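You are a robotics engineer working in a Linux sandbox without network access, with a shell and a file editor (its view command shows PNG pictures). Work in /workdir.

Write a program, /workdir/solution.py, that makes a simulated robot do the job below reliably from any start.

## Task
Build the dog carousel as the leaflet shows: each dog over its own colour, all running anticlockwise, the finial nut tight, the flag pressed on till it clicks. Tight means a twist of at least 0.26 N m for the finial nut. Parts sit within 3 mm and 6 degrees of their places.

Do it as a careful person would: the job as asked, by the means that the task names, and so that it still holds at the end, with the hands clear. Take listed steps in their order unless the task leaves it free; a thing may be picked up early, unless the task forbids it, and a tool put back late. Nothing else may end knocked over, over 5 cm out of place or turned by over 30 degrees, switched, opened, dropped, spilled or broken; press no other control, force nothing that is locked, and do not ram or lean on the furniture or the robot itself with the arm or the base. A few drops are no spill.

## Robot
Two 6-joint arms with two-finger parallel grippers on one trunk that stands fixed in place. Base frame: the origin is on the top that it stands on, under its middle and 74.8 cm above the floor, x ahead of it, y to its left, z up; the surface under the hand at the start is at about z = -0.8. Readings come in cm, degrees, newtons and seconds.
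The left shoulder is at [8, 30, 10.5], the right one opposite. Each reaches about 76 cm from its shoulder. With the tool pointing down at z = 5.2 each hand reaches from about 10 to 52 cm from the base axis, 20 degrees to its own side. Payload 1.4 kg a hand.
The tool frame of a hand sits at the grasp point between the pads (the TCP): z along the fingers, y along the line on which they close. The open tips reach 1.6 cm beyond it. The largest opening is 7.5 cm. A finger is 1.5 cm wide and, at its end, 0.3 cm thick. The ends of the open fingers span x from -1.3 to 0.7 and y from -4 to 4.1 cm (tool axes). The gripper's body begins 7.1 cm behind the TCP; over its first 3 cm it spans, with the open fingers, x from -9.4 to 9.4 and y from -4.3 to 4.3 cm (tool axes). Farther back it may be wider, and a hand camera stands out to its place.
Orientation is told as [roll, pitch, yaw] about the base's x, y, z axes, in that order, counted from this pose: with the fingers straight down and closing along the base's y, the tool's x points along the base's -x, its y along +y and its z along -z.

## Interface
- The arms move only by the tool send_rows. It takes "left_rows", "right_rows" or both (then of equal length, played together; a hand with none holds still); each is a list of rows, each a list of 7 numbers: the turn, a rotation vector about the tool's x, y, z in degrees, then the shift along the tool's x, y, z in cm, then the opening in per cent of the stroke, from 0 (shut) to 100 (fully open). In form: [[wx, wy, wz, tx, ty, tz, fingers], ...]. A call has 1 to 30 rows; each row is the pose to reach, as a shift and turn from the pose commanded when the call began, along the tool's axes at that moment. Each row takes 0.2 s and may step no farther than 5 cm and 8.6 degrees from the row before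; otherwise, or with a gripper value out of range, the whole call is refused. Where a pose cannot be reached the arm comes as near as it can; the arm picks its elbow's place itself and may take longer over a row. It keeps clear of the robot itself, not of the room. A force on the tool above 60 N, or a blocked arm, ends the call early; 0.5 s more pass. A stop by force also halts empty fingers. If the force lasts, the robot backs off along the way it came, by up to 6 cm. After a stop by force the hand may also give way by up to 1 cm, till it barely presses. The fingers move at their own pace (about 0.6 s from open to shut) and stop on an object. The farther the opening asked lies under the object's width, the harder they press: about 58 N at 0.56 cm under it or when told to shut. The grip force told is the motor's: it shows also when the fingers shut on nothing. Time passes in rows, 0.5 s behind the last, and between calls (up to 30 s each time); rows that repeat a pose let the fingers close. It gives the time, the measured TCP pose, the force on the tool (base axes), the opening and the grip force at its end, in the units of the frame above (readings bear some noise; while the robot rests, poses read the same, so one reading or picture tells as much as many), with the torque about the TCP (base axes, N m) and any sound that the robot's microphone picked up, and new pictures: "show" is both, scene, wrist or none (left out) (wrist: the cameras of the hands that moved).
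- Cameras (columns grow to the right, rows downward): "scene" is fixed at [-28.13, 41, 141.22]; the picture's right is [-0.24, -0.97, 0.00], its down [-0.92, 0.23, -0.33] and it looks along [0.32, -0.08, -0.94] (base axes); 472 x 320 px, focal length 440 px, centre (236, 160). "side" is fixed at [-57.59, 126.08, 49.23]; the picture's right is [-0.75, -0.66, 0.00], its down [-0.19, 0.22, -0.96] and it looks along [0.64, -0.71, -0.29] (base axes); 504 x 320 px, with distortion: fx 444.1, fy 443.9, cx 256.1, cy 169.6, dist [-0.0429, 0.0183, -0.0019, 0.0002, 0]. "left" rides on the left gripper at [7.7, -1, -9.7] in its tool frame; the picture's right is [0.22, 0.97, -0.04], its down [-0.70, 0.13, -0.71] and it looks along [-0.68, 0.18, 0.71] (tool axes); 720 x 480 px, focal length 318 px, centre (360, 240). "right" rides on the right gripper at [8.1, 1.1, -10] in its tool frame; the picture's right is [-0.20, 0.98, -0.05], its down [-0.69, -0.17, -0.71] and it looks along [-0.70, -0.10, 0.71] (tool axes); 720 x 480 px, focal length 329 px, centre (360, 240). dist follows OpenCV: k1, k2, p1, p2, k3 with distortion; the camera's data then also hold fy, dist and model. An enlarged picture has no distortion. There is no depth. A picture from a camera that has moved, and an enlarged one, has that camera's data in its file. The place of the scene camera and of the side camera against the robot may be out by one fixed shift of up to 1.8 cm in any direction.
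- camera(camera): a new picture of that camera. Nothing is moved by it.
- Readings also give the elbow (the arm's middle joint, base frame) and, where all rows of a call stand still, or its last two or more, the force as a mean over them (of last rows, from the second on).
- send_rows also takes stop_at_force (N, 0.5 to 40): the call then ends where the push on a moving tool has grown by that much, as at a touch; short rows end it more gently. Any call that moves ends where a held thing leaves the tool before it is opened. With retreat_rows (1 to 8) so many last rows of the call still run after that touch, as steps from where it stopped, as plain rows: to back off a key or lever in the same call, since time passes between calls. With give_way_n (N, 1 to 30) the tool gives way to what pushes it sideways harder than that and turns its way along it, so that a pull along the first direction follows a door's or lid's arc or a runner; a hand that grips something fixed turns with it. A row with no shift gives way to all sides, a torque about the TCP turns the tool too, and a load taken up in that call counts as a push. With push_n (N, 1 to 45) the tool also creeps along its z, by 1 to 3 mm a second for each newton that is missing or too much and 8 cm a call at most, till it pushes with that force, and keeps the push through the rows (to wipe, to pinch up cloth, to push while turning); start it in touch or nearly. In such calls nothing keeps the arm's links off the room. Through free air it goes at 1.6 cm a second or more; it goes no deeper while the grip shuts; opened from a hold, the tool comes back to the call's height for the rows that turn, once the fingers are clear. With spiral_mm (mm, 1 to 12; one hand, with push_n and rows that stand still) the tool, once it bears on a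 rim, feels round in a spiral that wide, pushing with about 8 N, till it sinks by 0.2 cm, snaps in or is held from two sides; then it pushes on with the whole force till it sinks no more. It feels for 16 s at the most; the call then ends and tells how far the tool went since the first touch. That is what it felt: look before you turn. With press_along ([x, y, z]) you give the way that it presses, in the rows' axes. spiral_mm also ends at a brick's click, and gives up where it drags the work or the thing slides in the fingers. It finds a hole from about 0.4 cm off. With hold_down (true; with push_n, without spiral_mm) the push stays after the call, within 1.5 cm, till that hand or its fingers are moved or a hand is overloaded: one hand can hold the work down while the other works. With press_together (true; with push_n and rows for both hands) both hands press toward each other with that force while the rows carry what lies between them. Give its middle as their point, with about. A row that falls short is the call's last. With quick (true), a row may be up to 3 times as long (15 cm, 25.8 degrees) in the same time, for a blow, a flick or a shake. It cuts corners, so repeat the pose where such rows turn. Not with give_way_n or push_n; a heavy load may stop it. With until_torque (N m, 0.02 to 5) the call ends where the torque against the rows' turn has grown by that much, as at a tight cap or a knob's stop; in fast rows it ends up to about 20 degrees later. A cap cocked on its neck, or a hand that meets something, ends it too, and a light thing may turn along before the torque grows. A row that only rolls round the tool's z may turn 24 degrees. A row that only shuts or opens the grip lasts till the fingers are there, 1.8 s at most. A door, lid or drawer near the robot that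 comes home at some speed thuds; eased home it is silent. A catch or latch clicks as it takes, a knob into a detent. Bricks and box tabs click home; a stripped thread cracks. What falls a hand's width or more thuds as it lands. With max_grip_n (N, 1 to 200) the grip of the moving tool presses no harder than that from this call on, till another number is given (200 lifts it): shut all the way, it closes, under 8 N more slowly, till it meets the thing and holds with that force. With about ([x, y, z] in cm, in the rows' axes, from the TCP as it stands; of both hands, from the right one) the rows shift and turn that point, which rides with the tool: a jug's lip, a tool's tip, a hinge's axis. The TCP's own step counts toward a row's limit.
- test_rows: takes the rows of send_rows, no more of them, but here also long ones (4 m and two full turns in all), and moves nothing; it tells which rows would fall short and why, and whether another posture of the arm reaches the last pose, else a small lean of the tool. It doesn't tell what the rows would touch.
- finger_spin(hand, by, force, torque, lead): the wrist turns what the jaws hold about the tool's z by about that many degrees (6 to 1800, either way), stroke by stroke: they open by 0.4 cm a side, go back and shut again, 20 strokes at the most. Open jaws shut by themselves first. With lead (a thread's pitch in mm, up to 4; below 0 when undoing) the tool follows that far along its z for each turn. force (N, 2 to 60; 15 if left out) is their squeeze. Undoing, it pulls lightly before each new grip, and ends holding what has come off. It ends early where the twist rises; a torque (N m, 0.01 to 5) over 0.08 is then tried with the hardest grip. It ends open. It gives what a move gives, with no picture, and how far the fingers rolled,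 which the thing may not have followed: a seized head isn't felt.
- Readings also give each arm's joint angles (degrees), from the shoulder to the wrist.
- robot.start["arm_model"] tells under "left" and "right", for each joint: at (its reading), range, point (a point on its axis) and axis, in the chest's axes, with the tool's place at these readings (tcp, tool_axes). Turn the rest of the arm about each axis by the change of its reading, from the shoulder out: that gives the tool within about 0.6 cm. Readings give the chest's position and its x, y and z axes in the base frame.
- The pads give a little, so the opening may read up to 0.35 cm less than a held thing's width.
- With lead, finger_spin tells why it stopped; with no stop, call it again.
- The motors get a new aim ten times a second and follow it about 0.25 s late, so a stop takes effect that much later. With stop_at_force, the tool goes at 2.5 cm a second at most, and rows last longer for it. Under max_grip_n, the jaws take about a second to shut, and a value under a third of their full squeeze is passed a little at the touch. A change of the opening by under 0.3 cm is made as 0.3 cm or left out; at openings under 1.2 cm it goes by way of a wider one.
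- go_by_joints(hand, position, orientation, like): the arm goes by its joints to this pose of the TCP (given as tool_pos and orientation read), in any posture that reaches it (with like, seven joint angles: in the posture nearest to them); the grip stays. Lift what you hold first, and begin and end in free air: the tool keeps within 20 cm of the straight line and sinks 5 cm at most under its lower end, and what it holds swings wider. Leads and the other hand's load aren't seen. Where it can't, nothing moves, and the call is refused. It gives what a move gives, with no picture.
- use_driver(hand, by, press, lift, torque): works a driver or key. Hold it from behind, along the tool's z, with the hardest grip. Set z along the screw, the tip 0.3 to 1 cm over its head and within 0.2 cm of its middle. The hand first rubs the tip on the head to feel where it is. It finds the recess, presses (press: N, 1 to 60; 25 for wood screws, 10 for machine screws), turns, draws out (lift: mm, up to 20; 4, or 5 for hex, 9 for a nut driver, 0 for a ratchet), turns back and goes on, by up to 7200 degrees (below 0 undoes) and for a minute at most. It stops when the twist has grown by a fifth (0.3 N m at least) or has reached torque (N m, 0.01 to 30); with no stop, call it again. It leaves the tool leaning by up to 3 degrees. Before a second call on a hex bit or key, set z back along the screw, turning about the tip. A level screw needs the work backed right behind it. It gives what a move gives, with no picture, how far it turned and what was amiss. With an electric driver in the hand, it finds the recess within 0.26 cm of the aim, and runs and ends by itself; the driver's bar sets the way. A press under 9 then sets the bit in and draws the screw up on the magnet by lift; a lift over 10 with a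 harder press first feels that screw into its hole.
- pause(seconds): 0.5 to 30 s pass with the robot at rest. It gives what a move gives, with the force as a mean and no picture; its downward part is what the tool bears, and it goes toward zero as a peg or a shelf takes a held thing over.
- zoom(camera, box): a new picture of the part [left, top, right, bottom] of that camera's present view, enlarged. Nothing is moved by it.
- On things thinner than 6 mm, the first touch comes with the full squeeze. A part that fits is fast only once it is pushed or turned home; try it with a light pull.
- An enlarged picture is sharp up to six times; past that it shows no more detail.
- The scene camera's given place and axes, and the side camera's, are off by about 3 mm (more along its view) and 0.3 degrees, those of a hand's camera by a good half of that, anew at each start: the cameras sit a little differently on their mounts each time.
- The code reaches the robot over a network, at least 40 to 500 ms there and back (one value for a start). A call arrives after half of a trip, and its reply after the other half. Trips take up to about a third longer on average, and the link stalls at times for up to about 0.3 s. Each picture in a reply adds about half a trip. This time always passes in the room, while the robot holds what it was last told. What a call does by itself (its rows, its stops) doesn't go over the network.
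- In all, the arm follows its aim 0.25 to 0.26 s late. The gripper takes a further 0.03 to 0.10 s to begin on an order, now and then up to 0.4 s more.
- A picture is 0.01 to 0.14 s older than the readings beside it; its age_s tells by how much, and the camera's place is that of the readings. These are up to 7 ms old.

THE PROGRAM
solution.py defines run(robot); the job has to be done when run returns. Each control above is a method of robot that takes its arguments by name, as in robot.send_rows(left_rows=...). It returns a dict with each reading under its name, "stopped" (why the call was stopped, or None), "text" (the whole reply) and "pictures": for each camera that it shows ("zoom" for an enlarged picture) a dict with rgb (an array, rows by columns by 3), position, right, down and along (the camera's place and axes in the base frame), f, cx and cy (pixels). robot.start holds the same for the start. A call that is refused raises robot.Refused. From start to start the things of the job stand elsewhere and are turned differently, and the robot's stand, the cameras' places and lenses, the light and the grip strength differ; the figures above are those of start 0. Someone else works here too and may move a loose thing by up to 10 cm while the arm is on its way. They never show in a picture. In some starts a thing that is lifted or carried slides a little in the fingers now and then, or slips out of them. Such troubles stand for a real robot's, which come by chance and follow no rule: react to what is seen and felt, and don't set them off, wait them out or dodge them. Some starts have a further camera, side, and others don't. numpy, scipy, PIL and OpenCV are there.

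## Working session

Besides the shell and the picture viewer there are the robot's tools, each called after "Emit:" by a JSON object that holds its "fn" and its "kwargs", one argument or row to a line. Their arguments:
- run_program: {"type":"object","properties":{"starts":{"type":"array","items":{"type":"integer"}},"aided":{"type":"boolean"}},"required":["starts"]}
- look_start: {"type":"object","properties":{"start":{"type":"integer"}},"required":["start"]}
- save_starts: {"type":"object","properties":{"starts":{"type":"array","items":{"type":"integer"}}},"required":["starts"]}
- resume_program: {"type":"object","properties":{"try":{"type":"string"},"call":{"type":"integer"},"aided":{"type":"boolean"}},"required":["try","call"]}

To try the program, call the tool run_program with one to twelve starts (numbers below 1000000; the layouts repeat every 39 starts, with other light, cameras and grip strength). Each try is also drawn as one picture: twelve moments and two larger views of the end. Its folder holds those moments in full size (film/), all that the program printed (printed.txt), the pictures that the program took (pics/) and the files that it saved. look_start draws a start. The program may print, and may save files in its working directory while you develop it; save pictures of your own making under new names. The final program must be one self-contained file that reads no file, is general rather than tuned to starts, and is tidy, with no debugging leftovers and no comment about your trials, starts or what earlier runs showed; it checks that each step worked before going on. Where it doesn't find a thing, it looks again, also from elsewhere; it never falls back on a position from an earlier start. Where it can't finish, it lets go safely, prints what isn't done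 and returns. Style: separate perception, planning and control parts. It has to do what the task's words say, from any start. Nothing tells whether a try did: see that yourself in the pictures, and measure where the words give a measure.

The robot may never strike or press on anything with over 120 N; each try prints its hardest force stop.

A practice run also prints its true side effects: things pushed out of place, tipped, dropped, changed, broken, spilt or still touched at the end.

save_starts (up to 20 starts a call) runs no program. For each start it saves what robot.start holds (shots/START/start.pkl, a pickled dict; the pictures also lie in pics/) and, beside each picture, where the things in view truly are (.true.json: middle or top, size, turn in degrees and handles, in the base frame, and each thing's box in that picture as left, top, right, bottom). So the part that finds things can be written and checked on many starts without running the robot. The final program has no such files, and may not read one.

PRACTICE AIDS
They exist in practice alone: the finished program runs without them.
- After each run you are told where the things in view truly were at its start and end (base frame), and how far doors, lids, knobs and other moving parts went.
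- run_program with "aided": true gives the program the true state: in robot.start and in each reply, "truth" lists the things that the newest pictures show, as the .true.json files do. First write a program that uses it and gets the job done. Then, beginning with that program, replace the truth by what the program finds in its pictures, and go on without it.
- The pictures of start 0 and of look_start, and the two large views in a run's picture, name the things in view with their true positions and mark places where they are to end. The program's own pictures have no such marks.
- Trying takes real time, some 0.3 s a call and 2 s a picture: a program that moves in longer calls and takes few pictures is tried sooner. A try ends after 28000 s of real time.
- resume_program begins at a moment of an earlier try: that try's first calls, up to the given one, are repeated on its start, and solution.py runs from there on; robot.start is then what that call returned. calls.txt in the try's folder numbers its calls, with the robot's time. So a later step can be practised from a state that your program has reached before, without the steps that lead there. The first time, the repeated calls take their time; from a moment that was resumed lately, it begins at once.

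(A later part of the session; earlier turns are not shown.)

```bash
cd /workdir && cat src/f_plan.py src/g_views.py
```

```text
# ======================================================================================
# Planning: how to take a part and where to bring it
# ======================================================================================

PAD = np.array([-0.2, 0.0, 1.1])
FINGER_TIPS = np.array([[0.45, 0, FINGER_END], [-0.75, 0, FINGER_END]])
PINCHES = {  # axis of the part along which the fingers close, the point between them, width, cost
    "foot": [(1, (0, 0, 0.5), 2 * FOOT_RADIUS, 0)],
    "column": [(1, (0, 0, z), 2 * COLUMN_RADIUS, cost) for z, cost in ((5.5, 0), (7.8, 0.5))],
    "pole": [(1, (0, 0, z), 2 * POLE_RADIUS, cost) for z, cost in ((8.2, 0), (10.2, 0.4))],
    "ceiling": [(1, (0, 0, CEILING_TOP + 0.85), 2 * KNOB_RADIUS, 0)],
    "roof": [(1, (0, 0, HUB_BOTTOM + 0.7), 2 * HUB_RADIUS, 0)],
    "nut": [(1, (0, 0, 0.8), 2 * NUT_RADIUS, 0)],
    "flag": [(1, (0, 0, 0.85), 2 * CAP_RADIUS, 0)],
    "deck": [(1, (0, 0, z), 2 * MAST_RADIUS, cost) for z, cost in ((14.5, 0), (16.5, 0.3))],
    **dict.fromkeys(DOGS, [(1, (0, 0, 1.3), 2 * DOG_HALF, 0), (1, (0.9, 0, 1.3), 2 * DOG_HALF, 0.5),
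                           (1, (-0.9, 0, 1.3), 2 * DOG_HALF, 0.5), (0, (-0.08, 0, 1.1), 3.4, 2.0),
                           (0, (0.17, 0, 2.2), 4.88, 2.5)]),
}
OPEN_BY, LOOSEN_BY = 1.7, 0.9
APPROACH, LIFT, HOVER = 4.0, 3.5, 1.8


@dataclass
class Grip:
    """A way to hold a part (its pose in the tool), with the tool poses that take it so."""
    hold: np.ndarray
    width: float
    cost: float
    tools: np.ndarray


@dataclass
class Move:
    """An arm takes a part with grip at tool and lets it go at a height of drop over target."""
    arm: object
    grip: Grip
    tool: np.ndarray
    cost: float
    target: np.ndarray = None
    drop: float = 0.0
    final: bool = True


def likenesses(kind, frame):
    """The poses that stand for the same place of a part."""
    if kind in DOGS:
        return [frame]
    if abs(frame[2, 2]) > 0.95:
        return [frame @ spin(angle) for angle in range(0, 360, 15)]
    return [frame @ spin(bearing(frame[2, :2]))]


def grips(kind, frame, scale):
    floor = place(frame, outline_points(kind) * scale)[:, 2].min()
    frames = np.array(likenesses(kind, frame))
    for axis, point, width, cost in PINCHES[kind]:
        closing, point = frames[0][:3, axis], place(frames[0], np.array(point) * scale)
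        if abs(closing[2]) > 0.35:
            continue
        for y, lean in itertools.product([closing, -closing][:1 + (len(frames) == 1)], np.arange(-32, 50, 6)):
            x = unit(np.cross(UP, y))
            tool = pose(point, turn(-lean * y) @ np.stack([x, y, np.cross(x, y)], 1)) @ pose(-PAD)
            tool = shifted(tool, UP * max(max(floor + 0.12, point[2] - 0.6) - place(tool, FINGER_TIPS)[:, 2].min(), 0))
            hold = inverse(tool) @ frames[0]
            dislike = (0.03 * abs(lean - 4) if kind == "pole" else 0.012 * abs(lean - 12)) + 0.06 * max(lean - 30, 0)
            yield Grip(hold, width * scale, cost + dislike, frames @ inverse(hold))


def backed(tool, distance):
    """Tool poses drawn back, mostly along their own axis."""
    return shifted(tool @ pose([0, 0, -0.7 * distance]), 0.35 * distance * UP)


def strain(kinematics, tools):
    """How awkward tool poses are for an arm; infinite where it cannot take them."""
    joints, margin = kinematics.solve(tools)
    tilt = np.abs(joints[:, 4] - 90)
    cost = (0.1 * np.maximum(8 - margin, 0) + 0.03 * np.maximum(tilt - 25, 0) + 0.004 * np.abs(joints[:, 5])
            + 0.04 * np.maximum(50 - joints[:, 2], 0) + 0.04 * np.maximum(joints[:, 2] - 135, 0))
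    return np.where((margin > 2.5) & (tilt < 62) & (joints[:, 2] > 28), cost, np.inf)


def cramp(clearance, least=0.25):
    return np.where(clearance > least, 2.0 * np.maximum(1.3 - clearance, 0) ** 2, np.inf)


class Planner:
    def __init__(self, world, arms):
        self.world, self.arms = world, arms

    def stands(self):
        """The robot's own fixed parts, and a fence on its right, where the cameras show too little."""
        bases = [arm.kinematics.base * [1, 1, 0] + self.world.table * UP for arm in self.arms]
        middle = pose(np.mean(bases, 0) - [6, 0, 0])
        return ([Block.post(middle, 6.5, 0, 4), Block.post(middle, 4.0, 0, 100), Block(pose([30, -70, 0]), [60, 20, 90])]
                + [block for base in bases for block in (Block(pose(base), [4.5, 11, 2.0]), Block.post(pose(base), 5.5, 0, 11))])

    def space(self, arm, width, without=None, load=None, more=(), below=0.0):
        blocks = self.stands() + self.world.blocks(without) + list(more)
        return Space(arm.body, blocks, self.world.table - below, min(width, STROKE), load)

    def takings(self, part, frame, arms=None):
        """For each arm and grip the best way to take the part from a pose, the cheapest first."""
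        world, moves = self.world, []
        own = blocks_of(part.kind, frame, world.scale)
        for grip, arm in itertools.product(grips(part.kind, frame, world.scale), arms or self.arms):
            stages = [grip.tools, backed(grip.tools, APPROACH), shifted(grip.tools, LIFT * UP)]
            cost = np.max([strain(arm.kinematics, tools) for tools in stages], 0)
            able = np.flatnonzero(np.isfinite(cost))
            wide = min(grip.width + OPEN_BY, STROKE)
            able = able[Space(arm.body, own, world.table, wide).tool_clearance(grip.tools[able], 0.1) > 0.03]
            if not len(able) or Space(arm.body, own, -np.inf, grip.width).tool_clearance(grip.tools[able[0]], 0.1) < -0.2:
                continue
            space = self.space(arm, wide, part, below=1.0)
            room = np.min([space.tool_clearance(tools[able], 1.3) for tools in stages + [backed(grip.tools, 2)]], 0)
            mess = Space(arm.body, world.clutter, -np.inf, wide).tool_clearance(grip.tools[able], 1.0)
            cost = cost[able] + cramp(room) + 1.5 * (1 - mess) + grip.cost
            if np.isfinite(cost.min()):
                moves.append(Move(arm, grip, grip.tools[able[cost.argmin()]], float(cost.min())))
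        return sorted(moves, key=lambda move: move.cost)

    def seating(self, part, move, seat):
        """The move completed by the best way down to the seat, or None."""
        arm, stroke = move.arm, self.world.stroke(part.kind)
        heights = np.linspace(stroke + HOVER, 0, int((stroke + HOVER) / 0.7) + 2)
        targets = np.array(likenesses(part.kind, seat))
        tools = targets @ inverse(move.grip.hold)
        cost = np.maximum(*(strain(arm.kinematics, shifted(tools, h * UP)) for h in (max(heights[0], 4.0), stroke / 2)))
        best, space = None, self.space(arm, move.grip.width + LOOSEN_BY, part)
        for k in np.argsort(cost)[:8]:
            if cost[k] + move.cost >= (best.cost if best else np.inf):
                break
            room = np.minimum.accumulate(space.tool_clearance([shifted(tools[k], h * UP) for h in heights], 1.3))
            total = move.cost + cost[k] + cramp(room, 0.3) + (0.35 if part.kind in DOGS else 0.12) * heights
            total[heights > max(stroke - 2.5, 0)] = np.inf
            if total.min() < (best.cost if best else np.inf):
                best = Move(arm, move.grip, move.tool, float(total.min()), targets[k], float(heights[total.argmin()]))
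        return best

    def direct(self, part, takings, seat):
        best = None
        for taking in takings:
            if best and taking.cost > best.cost - 0.1 * best.drop:
                break
            move = self.seating(part, taking, seat)
            if move and (best is None or move.cost < best.cost):
                best = move
        return best

    def laying(self, part, move, frame):
        """The move completed by setting the part down on the table, or None."""
        targets = likenesses(part.kind, frame)
        if part.kind in DOGS and abs(move.grip.hold[1, 0]) > 0.7:
            targets = [shifted(frame @ pose(rotation=turn([tilt, 0, 0])), 0.025 * abs(tilt) * UP) for tilt in (0, -8, 8, -15, 15)]
        tools = np.array(targets) @ inverse(move.grip.hold)
        space = self.space(move.arm, move.grip.width + LOOSEN_BY, part, more=self.world.clutter, below=0.3)
        stages = [tools, shifted(tools, (LIFT + 1) * UP)]
        cost = np.max([strain(move.arm.kinematics, t) + cramp(space.tool_clearance(t, 1.3)) for t in stages], 0)
        cost += 2 * (np.array(targets)[:, 2, 3] - frame[2, 3])
        if np.isfinite(cost.min()):
            return Move(move.arm, move.grip, move.tool, move.cost + cost.min(), targets[cost.argmin()], final=False)
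        return None

    def free_spots(self, part, count):
        """Separate places for the part among the kit's other parts, the handiest first."""
        world = self.world
        low, high = world.area.min(0), world.area.max(0)
        spots = np.array([[x, y, world.table + 0.7] for x in np.arange(low[0], high[0], 1.5)
                          for y in np.arange(low[1], high[1], 1.5)
                          if cv2.pointPolygonTest(world.area, (float(x), float(y)), False) > 0])
        room = np.min([block.distance(spots) for block in self.stands() + world.blocks(part) + world.clutter], 0)
        room -= np.linalg.norm(outline_points(part.kind)[:, :2], axis=1).max() * world.scale
        main = min(self.arms, key=lambda arm: norm(world.deck.where()[:3, 3] - arm.kinematics.base))
        reach = np.linalg.norm(spots - main.kinematics.base, axis=1)
        cost = (0.05 * np.linalg.norm(spots - part.where()[:3, 3], axis=1) + 0.2 * np.maximum(np.abs(reach - 32) - 7, 0)
                - 0.5 * np.minimum(room, 4.5) + np.where(room > 0.8, 0, np.inf))
        while count and np.isfinite(cost.min()):
            spot, count = spots[cost.argmin()], count - 1
            cost[np.linalg.norm(spots - spot, axis=1) < 5] = np.inf
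            yield pose([*spot[:2], world.table])

    def relay(self, part, takings, seat):
        """A move that sets the part down so that it can be taken to its seat, or at least stands it up."""
        best, least, tried = None, np.inf, 0
        yaws = [bearing(seat[:3, 0]) + a for a in (0, 60, -60, 120, -120, 180)] if part.kind in DOGS else [0]
        for spot in self.free_spots(part, 10):
            for frame in (spot @ spin(yaw) for yaw in yaws):
                move = next(filter(None, (self.laying(part, taking, frame) for taking in takings)), None)
                if move:
                    onward = self.direct(part, self.takings(part, frame), seat)
                    cost = move.cost + (onward.cost if onward else 50)
                    best, least = (move, cost) if cost < least else (best, least)
                    tried += 4 if onward else 1
                    if tried >= 12:
                        return best
        return best

    def move(self, part, seat):
        takings = self.takings(part, part.where())
        return self.direct(part, takings, seat) or self.relay(part, takings, seat)


# ======================================================================================
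# Planning: from where to look
# ======================================================================================

ARM_GAP = 4.0


def postures(arm, point, count=12000):
    """Random joint angles with which the arm's camera sees a point past its fingers, and the camera's poses."""
    swing = arm.kinematics.sense * bearing(point - arm.kinematics.base)
    joints = np.random.default_rng(0).uniform([swing - 55, -45, 35, -20, 35, -108], [swing + 55, 65, 145, 85, 145, 108],
                                              (count, 6))
    cameras = arm.kinematics.chain(joints)[0] @ arm.lens
    seen = in_view(arm, cameras, point[None], 0.75, 1.0)[:, 0] & (cameras[:, 2, 3] > point[2])
    return joints[seen], cameras[seen]


def in_view(arm, cameras, points, share=0.95, margin=0.2):
    """For poses of a hand camera and for points: whether they are in the picture and clear of the fingers."""
    hand = arm.spheres()[:-22]
    hand = np.column_stack([place(inverse(arm.where() @ arm.lens), hand[:, :3]), hand[:, 3] + margin])
    grid = np.insert(np.mgrid[-1:1:61j, -1:1:61j].reshape(2, -1).T * arm.field, 2, 1, axis=1)
    free = ~screened(np.zeros(3), 100 * grid, hand).reshape(61, 61)
    local = (points - cameras[:, None, :3, 3]) @ cameras[:, :3, :3]
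    flat = local[..., :2] / np.maximum(local[..., 2:], 1e-3) / arm.field
    cells = np.round(30 * (np.clip(flat, -1, 1) + 1)).astype(int)
    return (np.abs(flat) < share).all(-1) & free[cells[..., 0], cells[..., 1]]


def tour_postures(arm, space, world, count=120):
    """Safe postures from which an arm sees much of the kit from near by."""
    marks = np.vstack([place(part.where(), outline_points(part.kind)[::12] * world.scale)
                       for part in world.things() if part.kind not in ("pole", "rack")])
    targets = [part.where()[:3, 3] + 2 * UP for part in world.all("deck", "roof", "ceiling", "rack") if part.known()]
    joints, cameras = (np.concatenate(x) for x in zip(*(postures(arm, target, 5000) for target in targets)))
    far = np.linalg.norm(marks - cameras[:, None, :3, 3], axis=-1)
    worth = (in_view(arm, cameras, marks) / np.maximum(far, 25.0) ** 2).sum(1)
    best = np.argsort(-worth)[:8 * count]
    return joints[best[space.clearance(joints[best], 6.0) > 5.5][:count]]


def watch_posture(arm, space, world, point, marks, worker, shunned):
    """The posture from which an arm best sees the marks, and the point across the worker's own line of sight."""
    joints, cameras = postures(arm, point, 20000)
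    joints, cameras = np.vstack([arm.joints, joints]), np.concatenate([[arm.where() @ arm.lens], cameras])
    eyes, screen = cameras[:, :3, 3], worker.spheres() + [0, 0, 0, 0.2]
    way, shown = unit(eyes - point), in_view(arm, cameras, marks)
    others = unit(([place(worker.where(), worker.lens[:3, 3]), *shunned] - point) * [1, 1, 0])
    travel = np.abs(joints - arm.joints).max(1)
    cost = (np.abs(np.linalg.norm(eyes - point, axis=1) - 28) / 20 + np.abs(eyes[:, 2] - world.table - 19) / 12
            + 2 * ((way @ others.T) ** 2).sum(1) + 8 * (1 - shown.mean(1)) + travel / 300 + 0.4 * (travel > 0))
    for batch in np.array_split(np.argsort(cost), len(cost) // 200 + 1):
        batch = batch[space.clearance(joints[batch]) > 2.5]
        if len(batch):
            lines = point + way[batch, None] * np.arange(2.0, 22.0, 0.7)[:, None]
            open_by = np.min([block.distance(lines).min(1) for block in world.blocks()], 0, initial=0.8)
            hidden = np.array([screened(eye, marks, screen).mean() for eye in eyes[batch]])
            return joints[batch[np.argmin(cost[batch] + 1.2 * np.minimum(0.8 - open_by, 2.0) + 6 * hidden)]]
    return None
```

```bash
cd /workdir && cat src/m_arm.py src/n_mover.py src/p_build.py
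```

```text
# ======================================================================================
# Control: one arm
# ======================================================================================

class Trouble(Exception):
    """A step did not work out; it may be tried afresh."""


class Arm:
    """Moves one soft arm. Each joint trails its aim by its play, which is made up for here."""

    PLAY = np.array([0.27, 0.53, 0.5, 0.5, 0.45, 0.36])

    def __init__(self, robot, name):
        self.robot, self.name = robot, name
        self.nominal, self.kinematics = (Kinematics(robot.start["arm_model"][name]) for _ in range(2))
        self._read(robot.start)
        self._forget_aim()
        self.opening, self.grip_force = 100.0, 25.0
        camera = robot.start["pictures"][name]
        self.lens = inverse(self.reading) @ Picture.told(camera)
        self.centre = np.array([camera["cx"], camera["cy"]], float)
        self.field = self.centre / camera["f"]
        self.body = Body(self.kinematics, self.lens[:3, 3])

    def where(self):
        """The tool's true pose, as far as the arm is calibrated."""
        return self.kinematics.forward(self.joints)

    def spheres(self, joints=None):
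        centres, radii = self.body.spheres(self.joints if joints is None else joints, self.width)
        return np.column_stack([centres[0], radii])

    def follow(self, waypoints, pace=3.5, touching=False, **options):
        """Moves through joint waypoints, by at most pace (cm) a row. Tells why it was stopped, if so."""
        aims, begin = [], self.joints
        at = self.goal if touching else self.joints
        for joints in self._paced([at, *waypoints], pace):
            step = np.where(np.abs(joints - at) > 0.05, joints - at, 0.0)
            self.lag = self.lag + np.where(step, 0.7, 0.3) * (np.sign(step) * self.PLAY - self.lag)
            self.wander = self.wander * math.exp(-np.abs(step).max() / 2)
            at = at + step
            aims.append(at + self.lag + self.sag + self.wander)
        self.goal = at
        stopped = self.send(self.nominal.chain(aims)[0], **options)
        if not stopped and not touching:
            trail, went = aims[-1] - self.joints - self.sag, self.joints - begin
            self.lag = np.where(went * np.sign(self.lag) > 0.12, np.sign(self.lag) * self.PLAY,
                                np.clip(trail - self.wander, -self.PLAY, self.PLAY))
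            self.sag, self.wander = self.sag + 0.2 * (trail - self.lag), 0.8 * (trail - self.lag)
            self.goal = self.joints
        return stopped

    def line(self, tool, pace=1.0, touching=False, **options):
        """Moves the tool straight to a pose."""
        start = self.kinematics.forward(self.goal)
        distance, angle = gap(start, tool)
        count = int(max(distance, angle / 3)) + 1
        joints, margin = self.kinematics.solve([blend(start, tool, (k + 1) / count) for k in range(count)])
        if margin.min() < -0.9:
            raise Trouble(f"the {self.name} arm is at the end of its reach")
        return self.follow(joints, pace, touching, **options)

    def settle(self, tool, tolerance=0.06, point=(0, 0, 0), pace=1.0, tries=6):
        """Moves straight to a pose and corrects until a point that rides on the tool is there."""
        for _ in range(tries):
            if self.line(tool, pace):
                raise Trouble(f"the {self.name} arm was stopped")
            if norm(place(self.where(), point) - place(tool, point)) < tolerance:
                break

    def lower(self, tool, step=0.12, give=0.5):
        """Creeps down to a pose, till it is there or held up. Tells by how much it stays short."""
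        sag, wander, free = self.sag, self.wander, self._pressing()
        for _ in range(int(3 * (self.where()[2, 3] - tool[2, 3]) / step) + 8):
            left = self.where()[2, 3] - tool[2, 3]
            if left < 0.05 or self._pressing() - free > give or self.line(shifted(tool, max(left - step, 0) * UP), 0.5):
                break
        short = self.where()[2, 3] - tool[2, 3]
        if self._pressing() - free > 0.25:
            self.sag, self.wander = sag, 0 * wander
            self.follow([self.joints])
        return short

    def _pressing(self):
        """How far the aim lies below the tool, beyond the joints' play."""
        return self.reading[2, 3] - self.nominal.forward(self.joints + self.sag + self.wander)[2, 3]

    def open(self, width):
        opening = float(np.clip(100 * width / STROKE, 0, 100))
        if abs(opening - self.opening) > 1:
            self.opening = opening
            self.send([self.aim] * 2)

    def shut(self, force):
        self.opening, self.grip_force = 0.0, force
        self.send([self.aim] * 4, max_grip_n=force)

    def send(self, aims, **options):
        """Sends commanded poses as rows. Tells why the arm fell short of them, or None."""
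        steps = [self.aim]
        for aim in aims:
            distance, angle = gap(steps[-1], aim)
            count, last = int(max(distance / 4.9, angle / 8.4)) + 1, steps[-1]
            steps += [blend(last, aim, (k + 1) / count) for k in range(count)]
        for first in range(1, len(steps), 30):
            moves = inverse(self.aim) @ np.array(steps[first:first + 30])
            rows = [[*turn_vector(m[:3, :3]).tolist(), *m[:3, 3].tolist(), self.opening] for m in moves]
            reply = self.robot.send_rows(**{self.name + "_rows": rows}, **options)
            self.aim = steps[first + len(rows) - 1]
            self._read(reply)
            if reply["stopped"] or "out of reach" in reply["text"]:
                self._forget_aim()
                return reply["stopped"] or "out of reach"
        return None

    def _paced(self, waypoints, pace):
        """One set of joint angles for each row, slower towards both ends."""
        dense = np.vstack([np.linspace(a, b, int(np.abs(b - a).max() / 2) + 2) for a, b in zip(waypoints, waypoints[1:])])
        tools = self.nominal.chain(dense)[0]
        shift, swing = (np.sqrt((np.diff(part, axis=0) ** 2).sum((1, 2))) for part in (tools[:, :3, 3:], tools[:, :3, :3]))
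        run = np.concatenate([[0], np.cumsum(np.maximum(shift, 20 * swing) + 1e-9)])
        marks = [0.0]
        while marks[-1] < run[-1]:
            marks.append(marks[-1] + min(pace, 0.8 + marks[-1], 0.4 + 0.45 * (run[-1] - marks[-1])))
        return np.stack([np.interp(marks[1:], run, column) for column in dense.T], 1)

    def _read(self, reply):
        rotation = Rotation.from_euler("xyz", reply[self.name + "_orientation"], degrees=True).as_matrix()
        self.reading = pose(reply[self.name + "_tool_pos"], rotation @ POINTING_DOWN)
        self.joints = self.nominal.joints(self.reading)
        self.width, self.reply = float(reply[self.name + "_width"]), reply
        self.force, self.torque = (np.array(reply[self.name + key], float) for key in ("_force", "_torque"))

    def _forget_aim(self):
        self.aim, self.goal = self.reading, self.joints
        self.lag, self.sag, self.wander = np.zeros((3, 6))


# ======================================================================================
# Control: both arms on their ways
# ======================================================================================

class Mover:
    """Brings the arms from place to place, clear of the work and of each other."""

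    PARKING = {"left": (112, 20), "right": (0, 35)}

    def __init__(self, world, planner, arms):
        self.world, self.planner, self.arms = world, planner, arms

    def other(self, arm):
        return self.arms[arm is self.arms[0]]

    def space(self, arm, beside=None):
        """The arm's free space, with the other arm as it stands or in the given postures."""
        other, held = self.other(arm), self.world.on(arm)
        load = spheres_of(held[0].kind, held[0].frame, self.world.scale) if held else None
        more = [block for joints in ([other.joints] if beside is None else beside)
                for block in other.body.blocks(joints, ARM_GAP)]
        return self.planner.space(arm, arm.width, load=load, more=more + self.world.clutter)

    def folded(self, arm, choice=0):
        return np.array([arm.kinematics.sense * self.PARKING[arm.name][choice], -25.0, 85.0, 70.0, 90.0, 0.0])

    def rise(self, arm):
        """Takes a hand straight up and folds the arm, high over anything that may stand on the table."""
        tool, route = arm.where(), []
        across = unit(np.cross(tool[:3, 3] - arm.kinematics.base, UP))
        for height in np.arange(2.0, 31.0 - tool[2, 3], 2.0):
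            joints, margin = arm.kinematics.solve([shifted(turned_about(tool, tool[:3, 3], lean * across), height * UP)
                                                   for lean in range(0, 80, 2)])
            route.append(joints[(margin > 2).argmax()])
        self.go(arm, route + [np.append(arm.joints[0], self.folded(arm)[1:])])

    def go(self, arm, route):
        stopped = arm.follow(route)
        if stopped:
            raise Trouble(f"the {arm.name} arm was stopped: {stopped}")

    def park(self, arm, choice=0):
        self.travel(arm, self.folded(arm, choice), False)

    def make_room(self, arm, postures):
        """Parks the other arm if it is in the way of these postures."""
        other = self.other(arm)
        blocks = other.body.blocks(other.joints, ARM_GAP)
        if Space(arm.body, blocks, -np.inf, arm.width).clearance(postures).min() < 2:
            self.park(other)

    def travel(self, arm, joints, may_park=True, wanted=2.0):
        if np.abs(joints - arm.joints).max() < 0.05:
            return
        if arm.kinematics.margin(joints) < 0:
            raise Trouble(f"the {arm.name} arm cannot reach so far")
        if may_park:
            self.make_room(arm, np.linspace(arm.joints, joints, 12)[2:])
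        route = self.space(arm).path(arm.joints, joints, wanted, 150)
        if route is None and may_park:
            self.park(self.other(arm))
        route = route or self.space(arm).path(arm.joints, joints, 1.0)
        if route is None:
            raise Trouble(f"the {arm.name} arm has no free way")
        self.go(arm, route[1:])

    def watcher(self, arm, point, marks, postures, shunned=()):
        """Brings the other arm's camera to bear on a point at which this arm works. Gives that arm, or None."""
        other = self.other(arm)
        other.open(1.5)
        joints = watch_posture(other, self.space(other, postures), self.world, point, marks, arm, shunned)
        if joints is None:
            return None
        try:
            self.travel(other, joints, False)
        except Trouble:
            return None
        return other


# ======================================================================================
# Control: the job
# ======================================================================================

NOMINAL_TABLE = 0.4
GRIP_FORCE = {"ceiling": 40, "roof": 40, "nut": 40, "flag": 40, "column": 30}


class Builder:
    def __init__(self, robot):
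        self.arms = [Arm(robot, name) for name in ("left", "right")]
        self.world = World(NOMINAL_TABLE)
        self.eyes = Eyes(robot, self.world, self.arms)
        self.planner = Planner(self.world, self.arms)
        self.mover = Mover(self.world, self.planner, self.arms)

    def prepare(self):
        for arm in self.arms:
            self.mover.rise(arm)
            arm.open(1.5)
        if not self.eyes.lay_out(*self.overview()):
            raise Trouble("the deck is not in sight")
        deck = self.world.deck.where()[:3, 3]
        for arm, spread in zip(sorted(self.arms, key=lambda arm: norm(deck - arm.kinematics.base)), (0.007, 0)):
            self.calibrate(arm, spread)
        self.eyes.review()

    def overview(self):
        view = None
        for choice in (1, 0):
            for arm in self.arms:
                self.mover.park(arm, choice)
            view = self.eyes.scene(view)
        return view

    def calibrate(self, arm, scale_spread):
        calibration = Calibration(arm, self.world.deck.where()[:3, 3], scale_spread)
        options = list(tour_postures(arm, self.mover.space(arm), self.world))
        slopes, looks = [calibration.expected(joints)[1] for joints in options], 0
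        for _ in range(min(18, len(options))):
            gains = [np.linalg.slogdet(calibration.doubt(slope))[1] - np.abs(joints - arm.joints).max() / 400
                     for joints, slope in zip(options, slopes)]
            best = int(np.argmax(gains)) if looks else 0
            del slopes[best]
            self.mover.travel(arm, options.pop(best), wanted=5.0)
            looks += self.eyes.calibrate(calibration)
            if looks >= 11:
                break
        self.eyes.adopt(calibration)
        self.mover.park(arm)

    def mount(self, part):
        world = self.world
        slot = None
        if part.kind == "pole":
            main = min(self.arms, key=lambda arm: norm(world.deck.where()[:3, 3] - arm.kinematics.base))
            slot = max(set(range(6)) - {pole.slot for pole in world.built("pole")},
                       key=lambda k: norm(world.seat("pole", k)[:3, 3] - main.kinematics.base))
            part = min(world.on(world.rack), key=lambda p: min([m.cost for m in self.planner.takings(p, p.where())], default=99))
        for _ in range(3):
            move = self.planner.move(part, world.seat(part.kind, slot))
            if move is None:
                raise Trouble(f"no way to bring the {part.kind}")
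            self.take(part, move)
            part.slot = slot
            if move.final:
                return self.seat(part, move)
            self.lay(part, move)

    def take(self, part, move):
        arm, planned = move.arm, part.where()
        self.mover.make_room(arm, arm.kinematics.joints(move.tool))
        arm.open(move.grip.width + OPEN_BY)
        self.mover.travel(arm, arm.kinematics.joints(backed(move.tool, APPROACH)))
        for distance in (1.6, 0):
            seen = self.eyes.locate(arm, part)
            if seen is None:
                raise Trouble(f"the {part.kind} is gone")
            tool = seen @ inverse(planned) @ move.tool
            if distance:
                arm.settle(backed(tool, distance), 0.12, tries=3)
        arm.settle(backed(tool, 0.35), 0.1, tries=2)
        arm.settle(tool, 0.07, tries=4)
        part.put(tool @ move.grip.hold, arm)
        arm.shut(GRIP_FORCE.get(part.kind, 22))
        if not -0.5 < arm.width - move.grip.width < 0.3:
            raise Trouble(f"the fingers missed the {part.kind}")
        arm.line(shifted(arm.where(), LIFT * UP))

    def lay(self, part, move):
        arm, tool = move.arm, move.target @ inverse(part.frame)
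        self.mover.travel(arm, arm.kinematics.joints(shifted(tool, LIFT * UP)))
        arm.settle(shifted(tool, 0.4 * UP), 0.15)
        arm.lower(tool)
        self.release(part, move)
        part.put(levelled(part.where(), self.world.table))
        arm.line(shifted(arm.where(), (LIFT + 1) * UP))

    def release(self, part, move):
        move.arm.open(move.grip.width + LOOSEN_BY)

    def sight(self, part, watcher, doubt):
        """The tool pose with which the held part would sit in its place."""
        world, arm = self.world, part.parent
        pole = world.carrier(part.kind) if part.kind in DOGS else None
        pictures = [self.eyes.hand(arm)] + ([self.eyes.hand(watcher, world.outline(part, pole or world.deck))] if watcher else [])
        figures, to_arm = self.eyes.measure(arm, part, pictures, pole, doubt)
        if figures[part].support() < 0.3:
            raise Trouble(f"the {part.kind} is not in the hand")
        seat, held = world.seat(part.kind, part.slot), figures[part].now()
        if pole:
            seat = figures[pole].now() @ inverse(pole.where()) @ seat
        if part.kind not in DOGS:
            seat = pose(seat[:3, 3], levelled(held, 0)[:3, :3])
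        entry = to_arm @ seat @ pose(world.stroke(part.kind) * UP)
        return entry @ inverse(part.frame), entry[:3, 2]

    def seat(self, part, move):
        world, arm, stroke = self.world, move.arm, self.world.stroke(part.kind)
        tool = move.target @ inverse(part.frame)
        postures = arm.kinematics.solve([shifted(tool, h * UP) for h in (stroke + HOVER, move.drop)])[0]
        self.mover.travel(arm, postures[0])
        mouth = UP * (DOG_BELLY if part.kind in DOGS else 0.0)
        watcher = self.mover.watcher(arm, place(move.target, mouth + (stroke + 0.3) * UP), world.outline(part, world.carrier(part.kind)), postures)
        for doubt in (1.5, 1.0):
            entry, up = self.sight(part, watcher, doubt)
            arm.settle(shifted(entry, (0.6 if doubt > 1 else 0.4) * up), 0.08, place(part.frame, mouth))
        if part.kind in ("nut", "flag"):
            return self.fasten(part, move, entry, up, watcher)
        depth = min(stroke - move.drop, 1.0 if part.kind in DOGS else 2.8 if part.kind in ('ceiling', 'roof') else 1.8)
        short = arm.lower(shifted(entry, -depth * up), 0.12)
        if short > 0.7:
            self.sight(part, watcher, 1.0)
            raise Trouble(f"the {part.kind} does not go on")
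        arm.lower(shifted(entry, (move.drop - stroke - 0.3 * (move.drop == 0)) * up), 0.5)
        self.sight(part, watcher, 1.0)
        self.release(part, move)
        part.put(world.seat(part.kind, part.slot), world.deck)
        arm.line(shifted(entry, max(HOVER, 4.5 - stroke) * up), 1.5)


def run(robot):
    builder = Builder(robot)
    builder.prepare()
    for part in builder.world.parts[:-2]:
        builder.mount(part)
```

```bash
cd /workdir && cat exp/dbg.py exp/r1.py dev/build.py dev/mock.py dev/lg dev/ov.py dev/tr.py dev/ld.py
```

```text
import pickle, time, io, base64, zlib, traceback, os
np.set_printoptions(precision=2, suppress=True, linewidth=220)
G = globals()
OUT = G.get("OUT", "")


class Tap:
    def __init__(s, robot, n=0):
        s.r, s.n, s.start, s.Refused, s.log, s.t0, s.c0 = robot, n, robot.start, robot.Refused, [], time.time(), time.process_time()
        s.f = open(OUT + "log.txt", "w", 1); s.g = open(OUT + "moves.txt", "w", 1)

    def __getattr__(s, name):
        def call(**kw):
            r = getattr(s.r, name)(**kw); s.n += 1
            s.log.append((s.n, name, kw, {k: v for k, v in r.items() if k not in ("pictures", "scene", "left", "right", "side", "zoom")}))
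            extra = [l for l in r["text"].split("\n") if l and not l.startswith(("left_", "right_", "chest", "time_s")) and "f, cx and cy" not in l and "joints allow" not in l]
            if extra and name not in ("camera", "zoom"): say("  >", name, " | ".join(extra)[:300])
            return r
        return call


def say(*a):
    print(f"[{TAP.n} {time.time() - TAP.t0:.0f}s c{time.process_time() - TAP.c0:.0f}]", *a, file=TAP.f)


class Pk(pickle.Pickler):
    def persistent_id(s, o):
        if isinstance(o, Tap): return "TAP"
        if isinstance(o, type) and G.get(o.__name__) is o and o.__module__ == Tap.__module__: return o.__name__


class Up(pickle.Unpickler):
    def persistent_load(s, k): return G[k]


def dump(o, name):
    b = io.BytesIO(); Pk(b).dump(o); open(OUT + name, "wb").write(zlib.compress(b.getvalue(), 1))


def undump(b): return Up(io.BytesIO(zlib.decompress(b))).load()


def overlay(p, figs, text=""):
    im = np.ascontiguousarray(np.clip(p.rgb[..., ::-1] * 150 / p.level, 0, 255).astype(np.uint8))
    if any(f.fitted for f in figs):
        e = Edges(p, figs)
        if len(e.owner):
            u = p.project(e.points())[0]; m, st = e.search(u, 5)
            for a, b, c in zip(u, m, st):
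                cv2.circle(im, tuple(np.round(a * 16).astype(int).tolist()), 16, (0, 255, 0) if abs(b) < 1.8 and c > .2 else (0, 0, 255) if c > .2 else (255, 0, 255), -1, cv2.LINE_AA, 4)
    cv2.putText(im, text, (4, 18), 0, .6, (0, 255, 255), 2)
    return im


def hook(cls, name, before=None, after=None):
    cls = G.get(cls); f = getattr(cls, name, None)
    if f is None: return
    def g(s, *a, **k):
        m = before(s, *a, **k) if before else None
        r = f(s, *a, **k)
        if after: after(s, m, r, *a, **k)
        return r
    setattr(cls, name, g)


LAST = {}
hook("Fit", "refine", after=lambda s, m, r, *a: LAST.update(fit=s))


def shot(tag):
    fit = LAST["fit"]
    for k, p in enumerate(fit.pictures[:3]):
        cv2.imwrite(f"{OUT}o{TAP.n:04d}_{tag}_{k}.jpg", overlay(p, fit.figures, f"{TAP.n} {tag}"), [1, 88])


def sup(f): return f"{f.found}/{f.expected}"
def at(F): return f"{F[:3, 3]}y{bearing(F[:3, 0]):.0f}" + (f"t{angle_between(F[:3, 2], UP):.1f}" if F[2, 2] < .99999 else "")
def snap(tag): return lambda s, *a, **k: dump((BUILDER, a, k), f"s{TAP.n:04d}_{tag}.pk")
def mv(m): return "None" if m is None else f"{m.arm.name} w{m.grip.width:.1f} lean{angle_between(m.tool[:3, 2], -UP):.0f} hold{m.grip.hold[:3, 3]} q{m.arm.kinematics.joints(m.tool).round()} drop{m.drop:.1f} c{m.cost:.1f} {'' if m.final else 'RELAY ' + at(m.target)}"


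def _lay(s, m, r, p, hidden):
    say("layout", r, f"scale {s.world.scale:.3f}", "missing", [q.kind for q in s.world.all() if q.frame is None], "deck", at(s.world.deck.where()) if r else "")
    cv2.imwrite(f"{OUT}o{TAP.n:04d}_layout.jpg", overlay(p, list(s.figures({None: []}).values())))
hook("Eyes", "lay_out", after=_lay)
def _cal(s, m, r, c):
    F = LAST["fit"].figures; say("look", c.arm.name, r, sum(f.found for f in F), f"{support_of(F):.2f}", c.arm.joints.round(), c.state[:12], f"{100 * c.state[12]:.2f}%"); shot("cal")
hook("Eyes", "calibrate", after=_cal)
def _refit(s, m, r, part, ps, *a):
    F = LAST["fit"].figures; say("  refit", part.kind, r, len(ps), sum(f.found for f in F), f"{support_of(F):.2f}", twist(part.where(), m)[2:5], ps[0].links[0].value()[:6] if ps[0].links else "")
hook("Eyes", "_refit", lambda s, part, *a: part.where(), _refit)
hook("Eyes", "locate", snap("locate"), lambda s, m, r, arm, part, *a: shot("loc_" + part.kind))
def _measure(s, m, r, arm, part, ps, pole=None, *a):
    F = r[0]; say("  measure", part.kind, sup(F[part]), "deck", sup(F[s.world.deck]), "grip", twist(part.frame, m[0]), "slide", twist(s.world.deck.frame, m[1])[2:5], "hand", ps[0].links[0].value()[:6],
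                  ("pole " + sup(F[pole]) + str(F[pole].links[-1].value()[[0, 1, 5]])) if pole else ""); shot("mea_" + part.kind)
hook("Eyes", "measure", lambda s, arm, part, *a: (part.frame, s.world.deck.frame), _measure)
hook("Builder", "sight", snap("sight"))
hook("Builder", "mount", lambda s, part: (say("== MOUNT", part.kind), dump(s, f"k{TAP.n:04d}_{part.kind}.pk")))
hook("Planner", "move", after=lambda s, m, r, part, seat: say("plan", part.kind, at(part.where()), mv(r)))
hook("Arm", "shut", after=lambda s, m, r, *a: say("  shut", s.width, s.reply.get(s.name + "_grip_force")))
hook("Arm", "lower", lambda s, *a: TAP.n, lambda s, m, r, *a: say(f"  lower {TAP.n - m} calls, short {r:.2f} F{s.force}"))
hook("Mover", "watcher", after=lambda s, m, r, arm, point, *a: say("  watcher", r and (r.joints.round(), (r.where() @ r.lens)[:3, 3] - point)))
hook("Trouble", "__init__", lambda s, *a: say("!! TROUBLE", *a))
hook("Arm", "line", lambda s, tool, *a, **k: LAST.update(line=tool), lambda *a, **k: LAST.update(line=None))
def _send(s, m, r, aims, **k):
    T = LAST.get("line")
    print(TAP.n, s.name[0], len(aims), "at", s.where()[:3, 3], "trail", twist(s.aim, s.reading)[3:], "err", twist(s.where(), T) if T is not None else "", "F", s.force, "T", s.torque, "w", s.width, file=TAP.g)
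hook("Arm", "send", after=_send)
hook("Builder", "__init__", lambda s, robot: G.update(BUILDER=s))

plain_run = run


def run(robot):
    global TAP, BUILDER
    TAP = Tap(robot, G.get("RESUME_AT", 0))
    try:
        if "RESUME" in G:
            BUILDER = undump(base64.b64decode(RESUME)); resumed(BUILDER)
        else:
            G.get("main", plain_run)(TAP)
    except Exception:
        say(traceback.format_exc()); print(traceback.format_exc()[-400:])
    finally:
        say("END"); dump(BUILDER, f"k{TAP.n:04d}_end.pk"); pickle.dump(TAP.log, open(OUT + "calls.pkl", "wb"))
        print(f"calls {TAP.n} wall {time.time() - TAP.t0:.0f} cpu {time.process_time() - TAP.c0:.0f}")
def fasten(self, part, move, entry, up, watcher):
    self.job = (part, move, entry, up, watcher)
Builder.fasten = fasten
def resumed(B):
    for part in B.world.all("ceiling", "roof", "nut"):
        B.mount(part)
"""build.py [--final] [--resume file.pk] [extra.py ...]"""
import sys,glob,base64,re
a=sys.argv[1:];s=''.join(open(f).read() for f in sorted(glob.glob('/workdir/src/*.py')))
if a[:1]!=['--final']:
    s+=open('/workdir/exp/dbg.py').read()
    if a[:1]==['--resume']:
        n=int(re.search(r'/[ks](\d+)_',a[1])[1]);s+=f"\nRESUME_AT={n}\nRESUME={base64.b64encode(open(a[1],'rb').read())!r}\n";a=a[2:];print('resume at',n)
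    for f in a:s+='\n\n'+open(f).read()
compile(s,'solution.py','exec');open('/workdir/solution.py','w').write(s)
exec(open('/workdir/dev/lib.py').read().replace("exec(open('/workdir/exp/base.py').read().replace('def run(','def xrun('))","import pickle,time;DOWN=POINTING_DOWN"));exec(open('/workdir/dev/mockarm.py').read())
import colorsys,shutil
COL=np.array([np.array(colorsys.hsv_to_rgb(h%360/360,s,{'dark':.1,'gilt':.85,'wine':.45,'white':.95,'steel':.7,'cream':.85}.get(n,.7)))*255 for n,(h,t,s) in PAINTS.items()]+[[125,112,66]]);COL[PAINT['stripes']]=COL[0]
class Mock:
    class Refused(Exception):pass
    def __init__(s,n,seed=0):
        s.rng=rng=np.random.default_rng(seed);st=pickle.load(open(f'/workdir/shots/{n}/start.pkl','rb'));s.st=st
        L=pickle.load(open(f'/workdir/dev/sv{n}.pkl','rb'));s.k=L[0][2];s.z=L[0][1][2,3];s.F=[Figure(k,F,s.k) for k,F,_ in L];s.deck=s.F[0]
        s.A={h:MockArm(st,h,rng) for h in('left','right')};s.hits={}
        for h,a in s.A.items():
            a.T=Kinematics(st['arm_model'][h]);a.T.offsets=rng.normal(size=6)*[.7,.7,.7,3,2,3];a.lens=inverse(reading(st,h))@Picture.told(st['pictures'][h])
            a.true_lens=a.lens@pose(rng.normal(size=3)*.1,turn(rng.normal(size=3)*.1));a.body=Body(a.T,a.lens[:3,3]);a.body.hand=hand_spheres(a.lens[:3,3]);a.held=None
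        s.scene=shifted(Picture.told(st['pictures']['scene']),[.7,-.8,-1]);s.start={**st,**s.reply(),'pictures':{c:s.render(c) for c in('scene','left','right')}}
    def reply(s,text='',stopped=None):return {**s.A['left'].read(),**s.A['right'].read(),'stopped':stopped,'text':text}
    def render(s,c,box=None):
        d=dict(s.st['pictures'][c]);H,W=d['rgb'].shape[:2]
        if box is not None:k=W/(box[2]-box[0]);assert box[0]>=-1e-6 and box[1]>=-1e-6 and box[2]<=W+1e-6 and box[3]<=H+1e-6;d.update(f=d['f']*k,cx=(d['cx']-box[0])*k,cy=(d['cy']-box[1])*k)
        F=s.scene if c=='scene' else s.A[c].T.forward(s.A[c].q)@s.A[c].true_lens;p=Picture(d,Palette(),F);eye=F[:3,3]
        rays=p.rays(np.stack(np.meshgrid(np.arange(W),np.arange(H)),-1));dep=np.full((H,W),np.inf);im=np.zeros((H,W,3),np.float32)+COL[-1]
        g=eye+rays*(s.z-eye[2])/np.minimum(rays[...,2:],-1e-3);D=s.__dict__.setdefault('d0',s.deck.frame[:3,3]);im[(g[...,0]>D[0]+20)&(np.abs(g[...,1]-D[1])<19)]=225
        for f in s.F:
            u,z=p.project(place(f.frame,outline_points(f.kind)*s.k))
            if z.max()<1:continue
            lo,hi=np.clip([u.min(0)-3,u.max(0)+4],0,[W,H]).astype(int);w=np.s_[lo[1]:hi[1],lo[0]:hi[0]]
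            if (hi<=lo).any():continue
            t,pa,_=cast([f],eye,rays[w].reshape(-1,3));t=t.reshape(dep[w].shape);m=t<dep[w];dep[w][m]=t[m];im[w][m]=COL[pa.reshape(m.shape)[m]]
        for a in s.A.values():
            (C,),R=a.body.spheres(a.q,a.width);u,z=p.project(C);dd=np.full((H,W),1e9,np.float32)
            for i in np.argsort(-z):
                if z[i]>R[i]+2.5:cv2.circle(dd,tuple(int(v) for v in u[i]),int(R[i]*p.f/z[i]),float(z[i]),-1)
            im[(dd<dep)&(dd<1e8)]=35
        d['rgb']=np.uint8(np.clip(cv2.GaussianBlur(im,(0,0),.8)+2*s.rng.standard_normal(im.shape,np.float32),0,255));return d
    def camera(s,camera):return {'text':'','stopped':None,'pictures':{camera:s.render(camera)}}
    def zoom(s,camera,box):return {'text':'','stopped':None,'pictures':{'zoom':s.render(camera,box)}}
    def step(s,a,o):
        T=a.T.forward(a.q);want=o*.075
        if a.held:
            a.held.frame=T@a.hold
            if want>a.width+.25:s.fall(a.held);a.held=None
        elif want<a.width and o==0:
            for f in s.F:
                for ax,pt,w,_ in PINCHES.get(f.kind,[]):
                    e=place(inverse(T)@f.frame,np.array(pt)*s.k)-PAD
                    if not a.held and abs(e[1])<(a.width-w*s.k)/2 and norm(e[[0,2]])<.9 and abs(T[:3,1]@f.frame[:3,2])<.4 and(f.kind not in DOGS or abs(T[:3,1]@f.frame[:3,ax])>.9):
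                        a.held=f;a.hold=shifted(inverse(T)@f.frame,[0,-e[1],0]);a.width=w*s.k-.1;say('  ## grasp',f.kind,e)
        if not a.held:a.width=want
        (C,),R=a.body.spheres(a.q,a.width);S=np.c_[C,R]
        if (C[:,2]-R).min()<s.z-.15:say('  ## HIT table',(C[:,2]-R).min()-s.z)
        for f in s.F:
            if f is not a.held and np.linalg.norm(C-f.frame[:3,3],axis=1).min()<25:
                d=min((b.distance(C)-R).min() for b in blocks_of(f.kind,f.frame,s.k))
                if d<-.03 and TAP.n>s.hits.get(f.kind,-9)+5:s.hits[f.kind]=TAP.n;say('  ## HIT',f.kind,f'{d:.2f}')
    def fall(s,f):
        D=s.deck.frame;seats=[D@spin(60*k)@pose([RING*s.k,0,0])@spin(90) for k in range(6)] if f.kind in DOGS+('pole',) else [D]
        S=min(seats,key=lambda S:norm((S-f.frame)[:2,3]));e=norm((S-f.frame)[:2,3]);h=f.frame[2,3]-s.z-LEVELS[f.kind][0]*s.k if f.kind in LEVELS else 0
        say('  ## release',f.kind,f'off {e:.2f} high {h:.2f} tilt {angle_between(f.frame[:3,2],UP):.1f} yaw {wrap(bearing(f.frame[:3,0])-bearing(S[:3,0])):.1f}')
        if e<.35 and f.kind in LEVELS:f.frame=pose([*S[:2,3],s.z+LEVELS[f.kind][0]*s.k],levelled(f.frame,0)[:3,:3])
        else:f.frame=levelled(f.frame,s.z)
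    def send_rows(s,left_rows=None,right_rows=None,**k):
        return s.reply(''.join(s.A[h].rows(r,s.step) for h,r in(('left',left_rows),('right',right_rows)) if r))
if __name__=='__main__':
    n=int(sys.argv[1]);OUT=f'/workdir/m/{n}/';shutil.rmtree(OUT,True);os.makedirs(OUT)
    exec(compile(open('/workdir/exp/dbg.py').read(),'/workdir/exp/dbg.py','exec'))
    for f in sys.argv[2:]:exec(compile(open(f).read(),f,'exec'))
    run(Mock(n))
#!/bin/bash
# lg dir pattern [width]
grep -E -- "${2:-.}" $1/log.txt | grep -E '^\[' | sed -E 's/^\[([0-9]+) [0-9]+s c[0-9]+\]/\1/; s/  +/ /g; s/\[ /[/g; s/ \]/]/g; s/([ \[-])0\./\1./g' | cut -c1-${3:-170}
"""ov.py rundir columns pattern..."""
import sys,glob,cv2,numpy as np
fs=[f for p in sys.argv[3:] for f in sorted(glob.glob(f'{sys.argv[1]}/{p}*'if '/' in p else f'{sys.argv[1]}/o*{p}*.jpg')) if f[-3:] in('jpg','png')];n=int(sys.argv[2])
o=[cv2.resize(cv2.imread(f),(720,480),interpolation=cv2.INTER_AREA) if len(fs)>1 else cv2.imread(f) for f in fs]
while len(o)%n:o.append(o[0]*0)
m=np.vstack([np.hstack(o[j:j+n]) for j in range(0,len(o),n)]);s=min(1,1600/m.shape[1],1300/m.shape[0]);cv2.imwrite('/workdir/v/a.png',cv2.resize(m,None,fx=s,fy=s,interpolation=cv2.INTER_AREA));print(len(fs))
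"""truth changes over a run"""
import pickle,sys,numpy as np
last={}
for n,name,kw,r in pickle.load(open(sys.argv[1]+'/calls.pkl','rb')):
    for t in r.get('truth') or []:
        k=t['name']
        if 'pole' in k or (len(sys.argv)>2 and not any(w in k for w in sys.argv[2:])):continue
        v=np.array([*t['centre'],t['yaw']/10,t['foot_top_z'][0]])
        if k not in last or np.abs(v-last[k]).max()>.14: print(n,k,t['centre'],t['yaw'],t['foot_top_z']);last[k]=v
exec(open('/workdir/dev/lib.py').read().replace("exec(open('/workdir/exp/base.py').read().replace('def run(','def xrun('))","import pickle,time;DOWN=POINTING_DOWN"))
OUT='/tmp/x/';exec(compile(open('/workdir/exp/dbg.py').read(),'/workdir/exp/dbg.py','exec'))
class _R: start=None;Refused=Exception
TAP=Tap(_R);TAP.f=sys.stdout
def load(f):
    global BUILDER
    o=undump(open(glob.glob(f)[0],'rb').read());BUILDER=o[0] if isinstance(o,tuple) else o;return o
```

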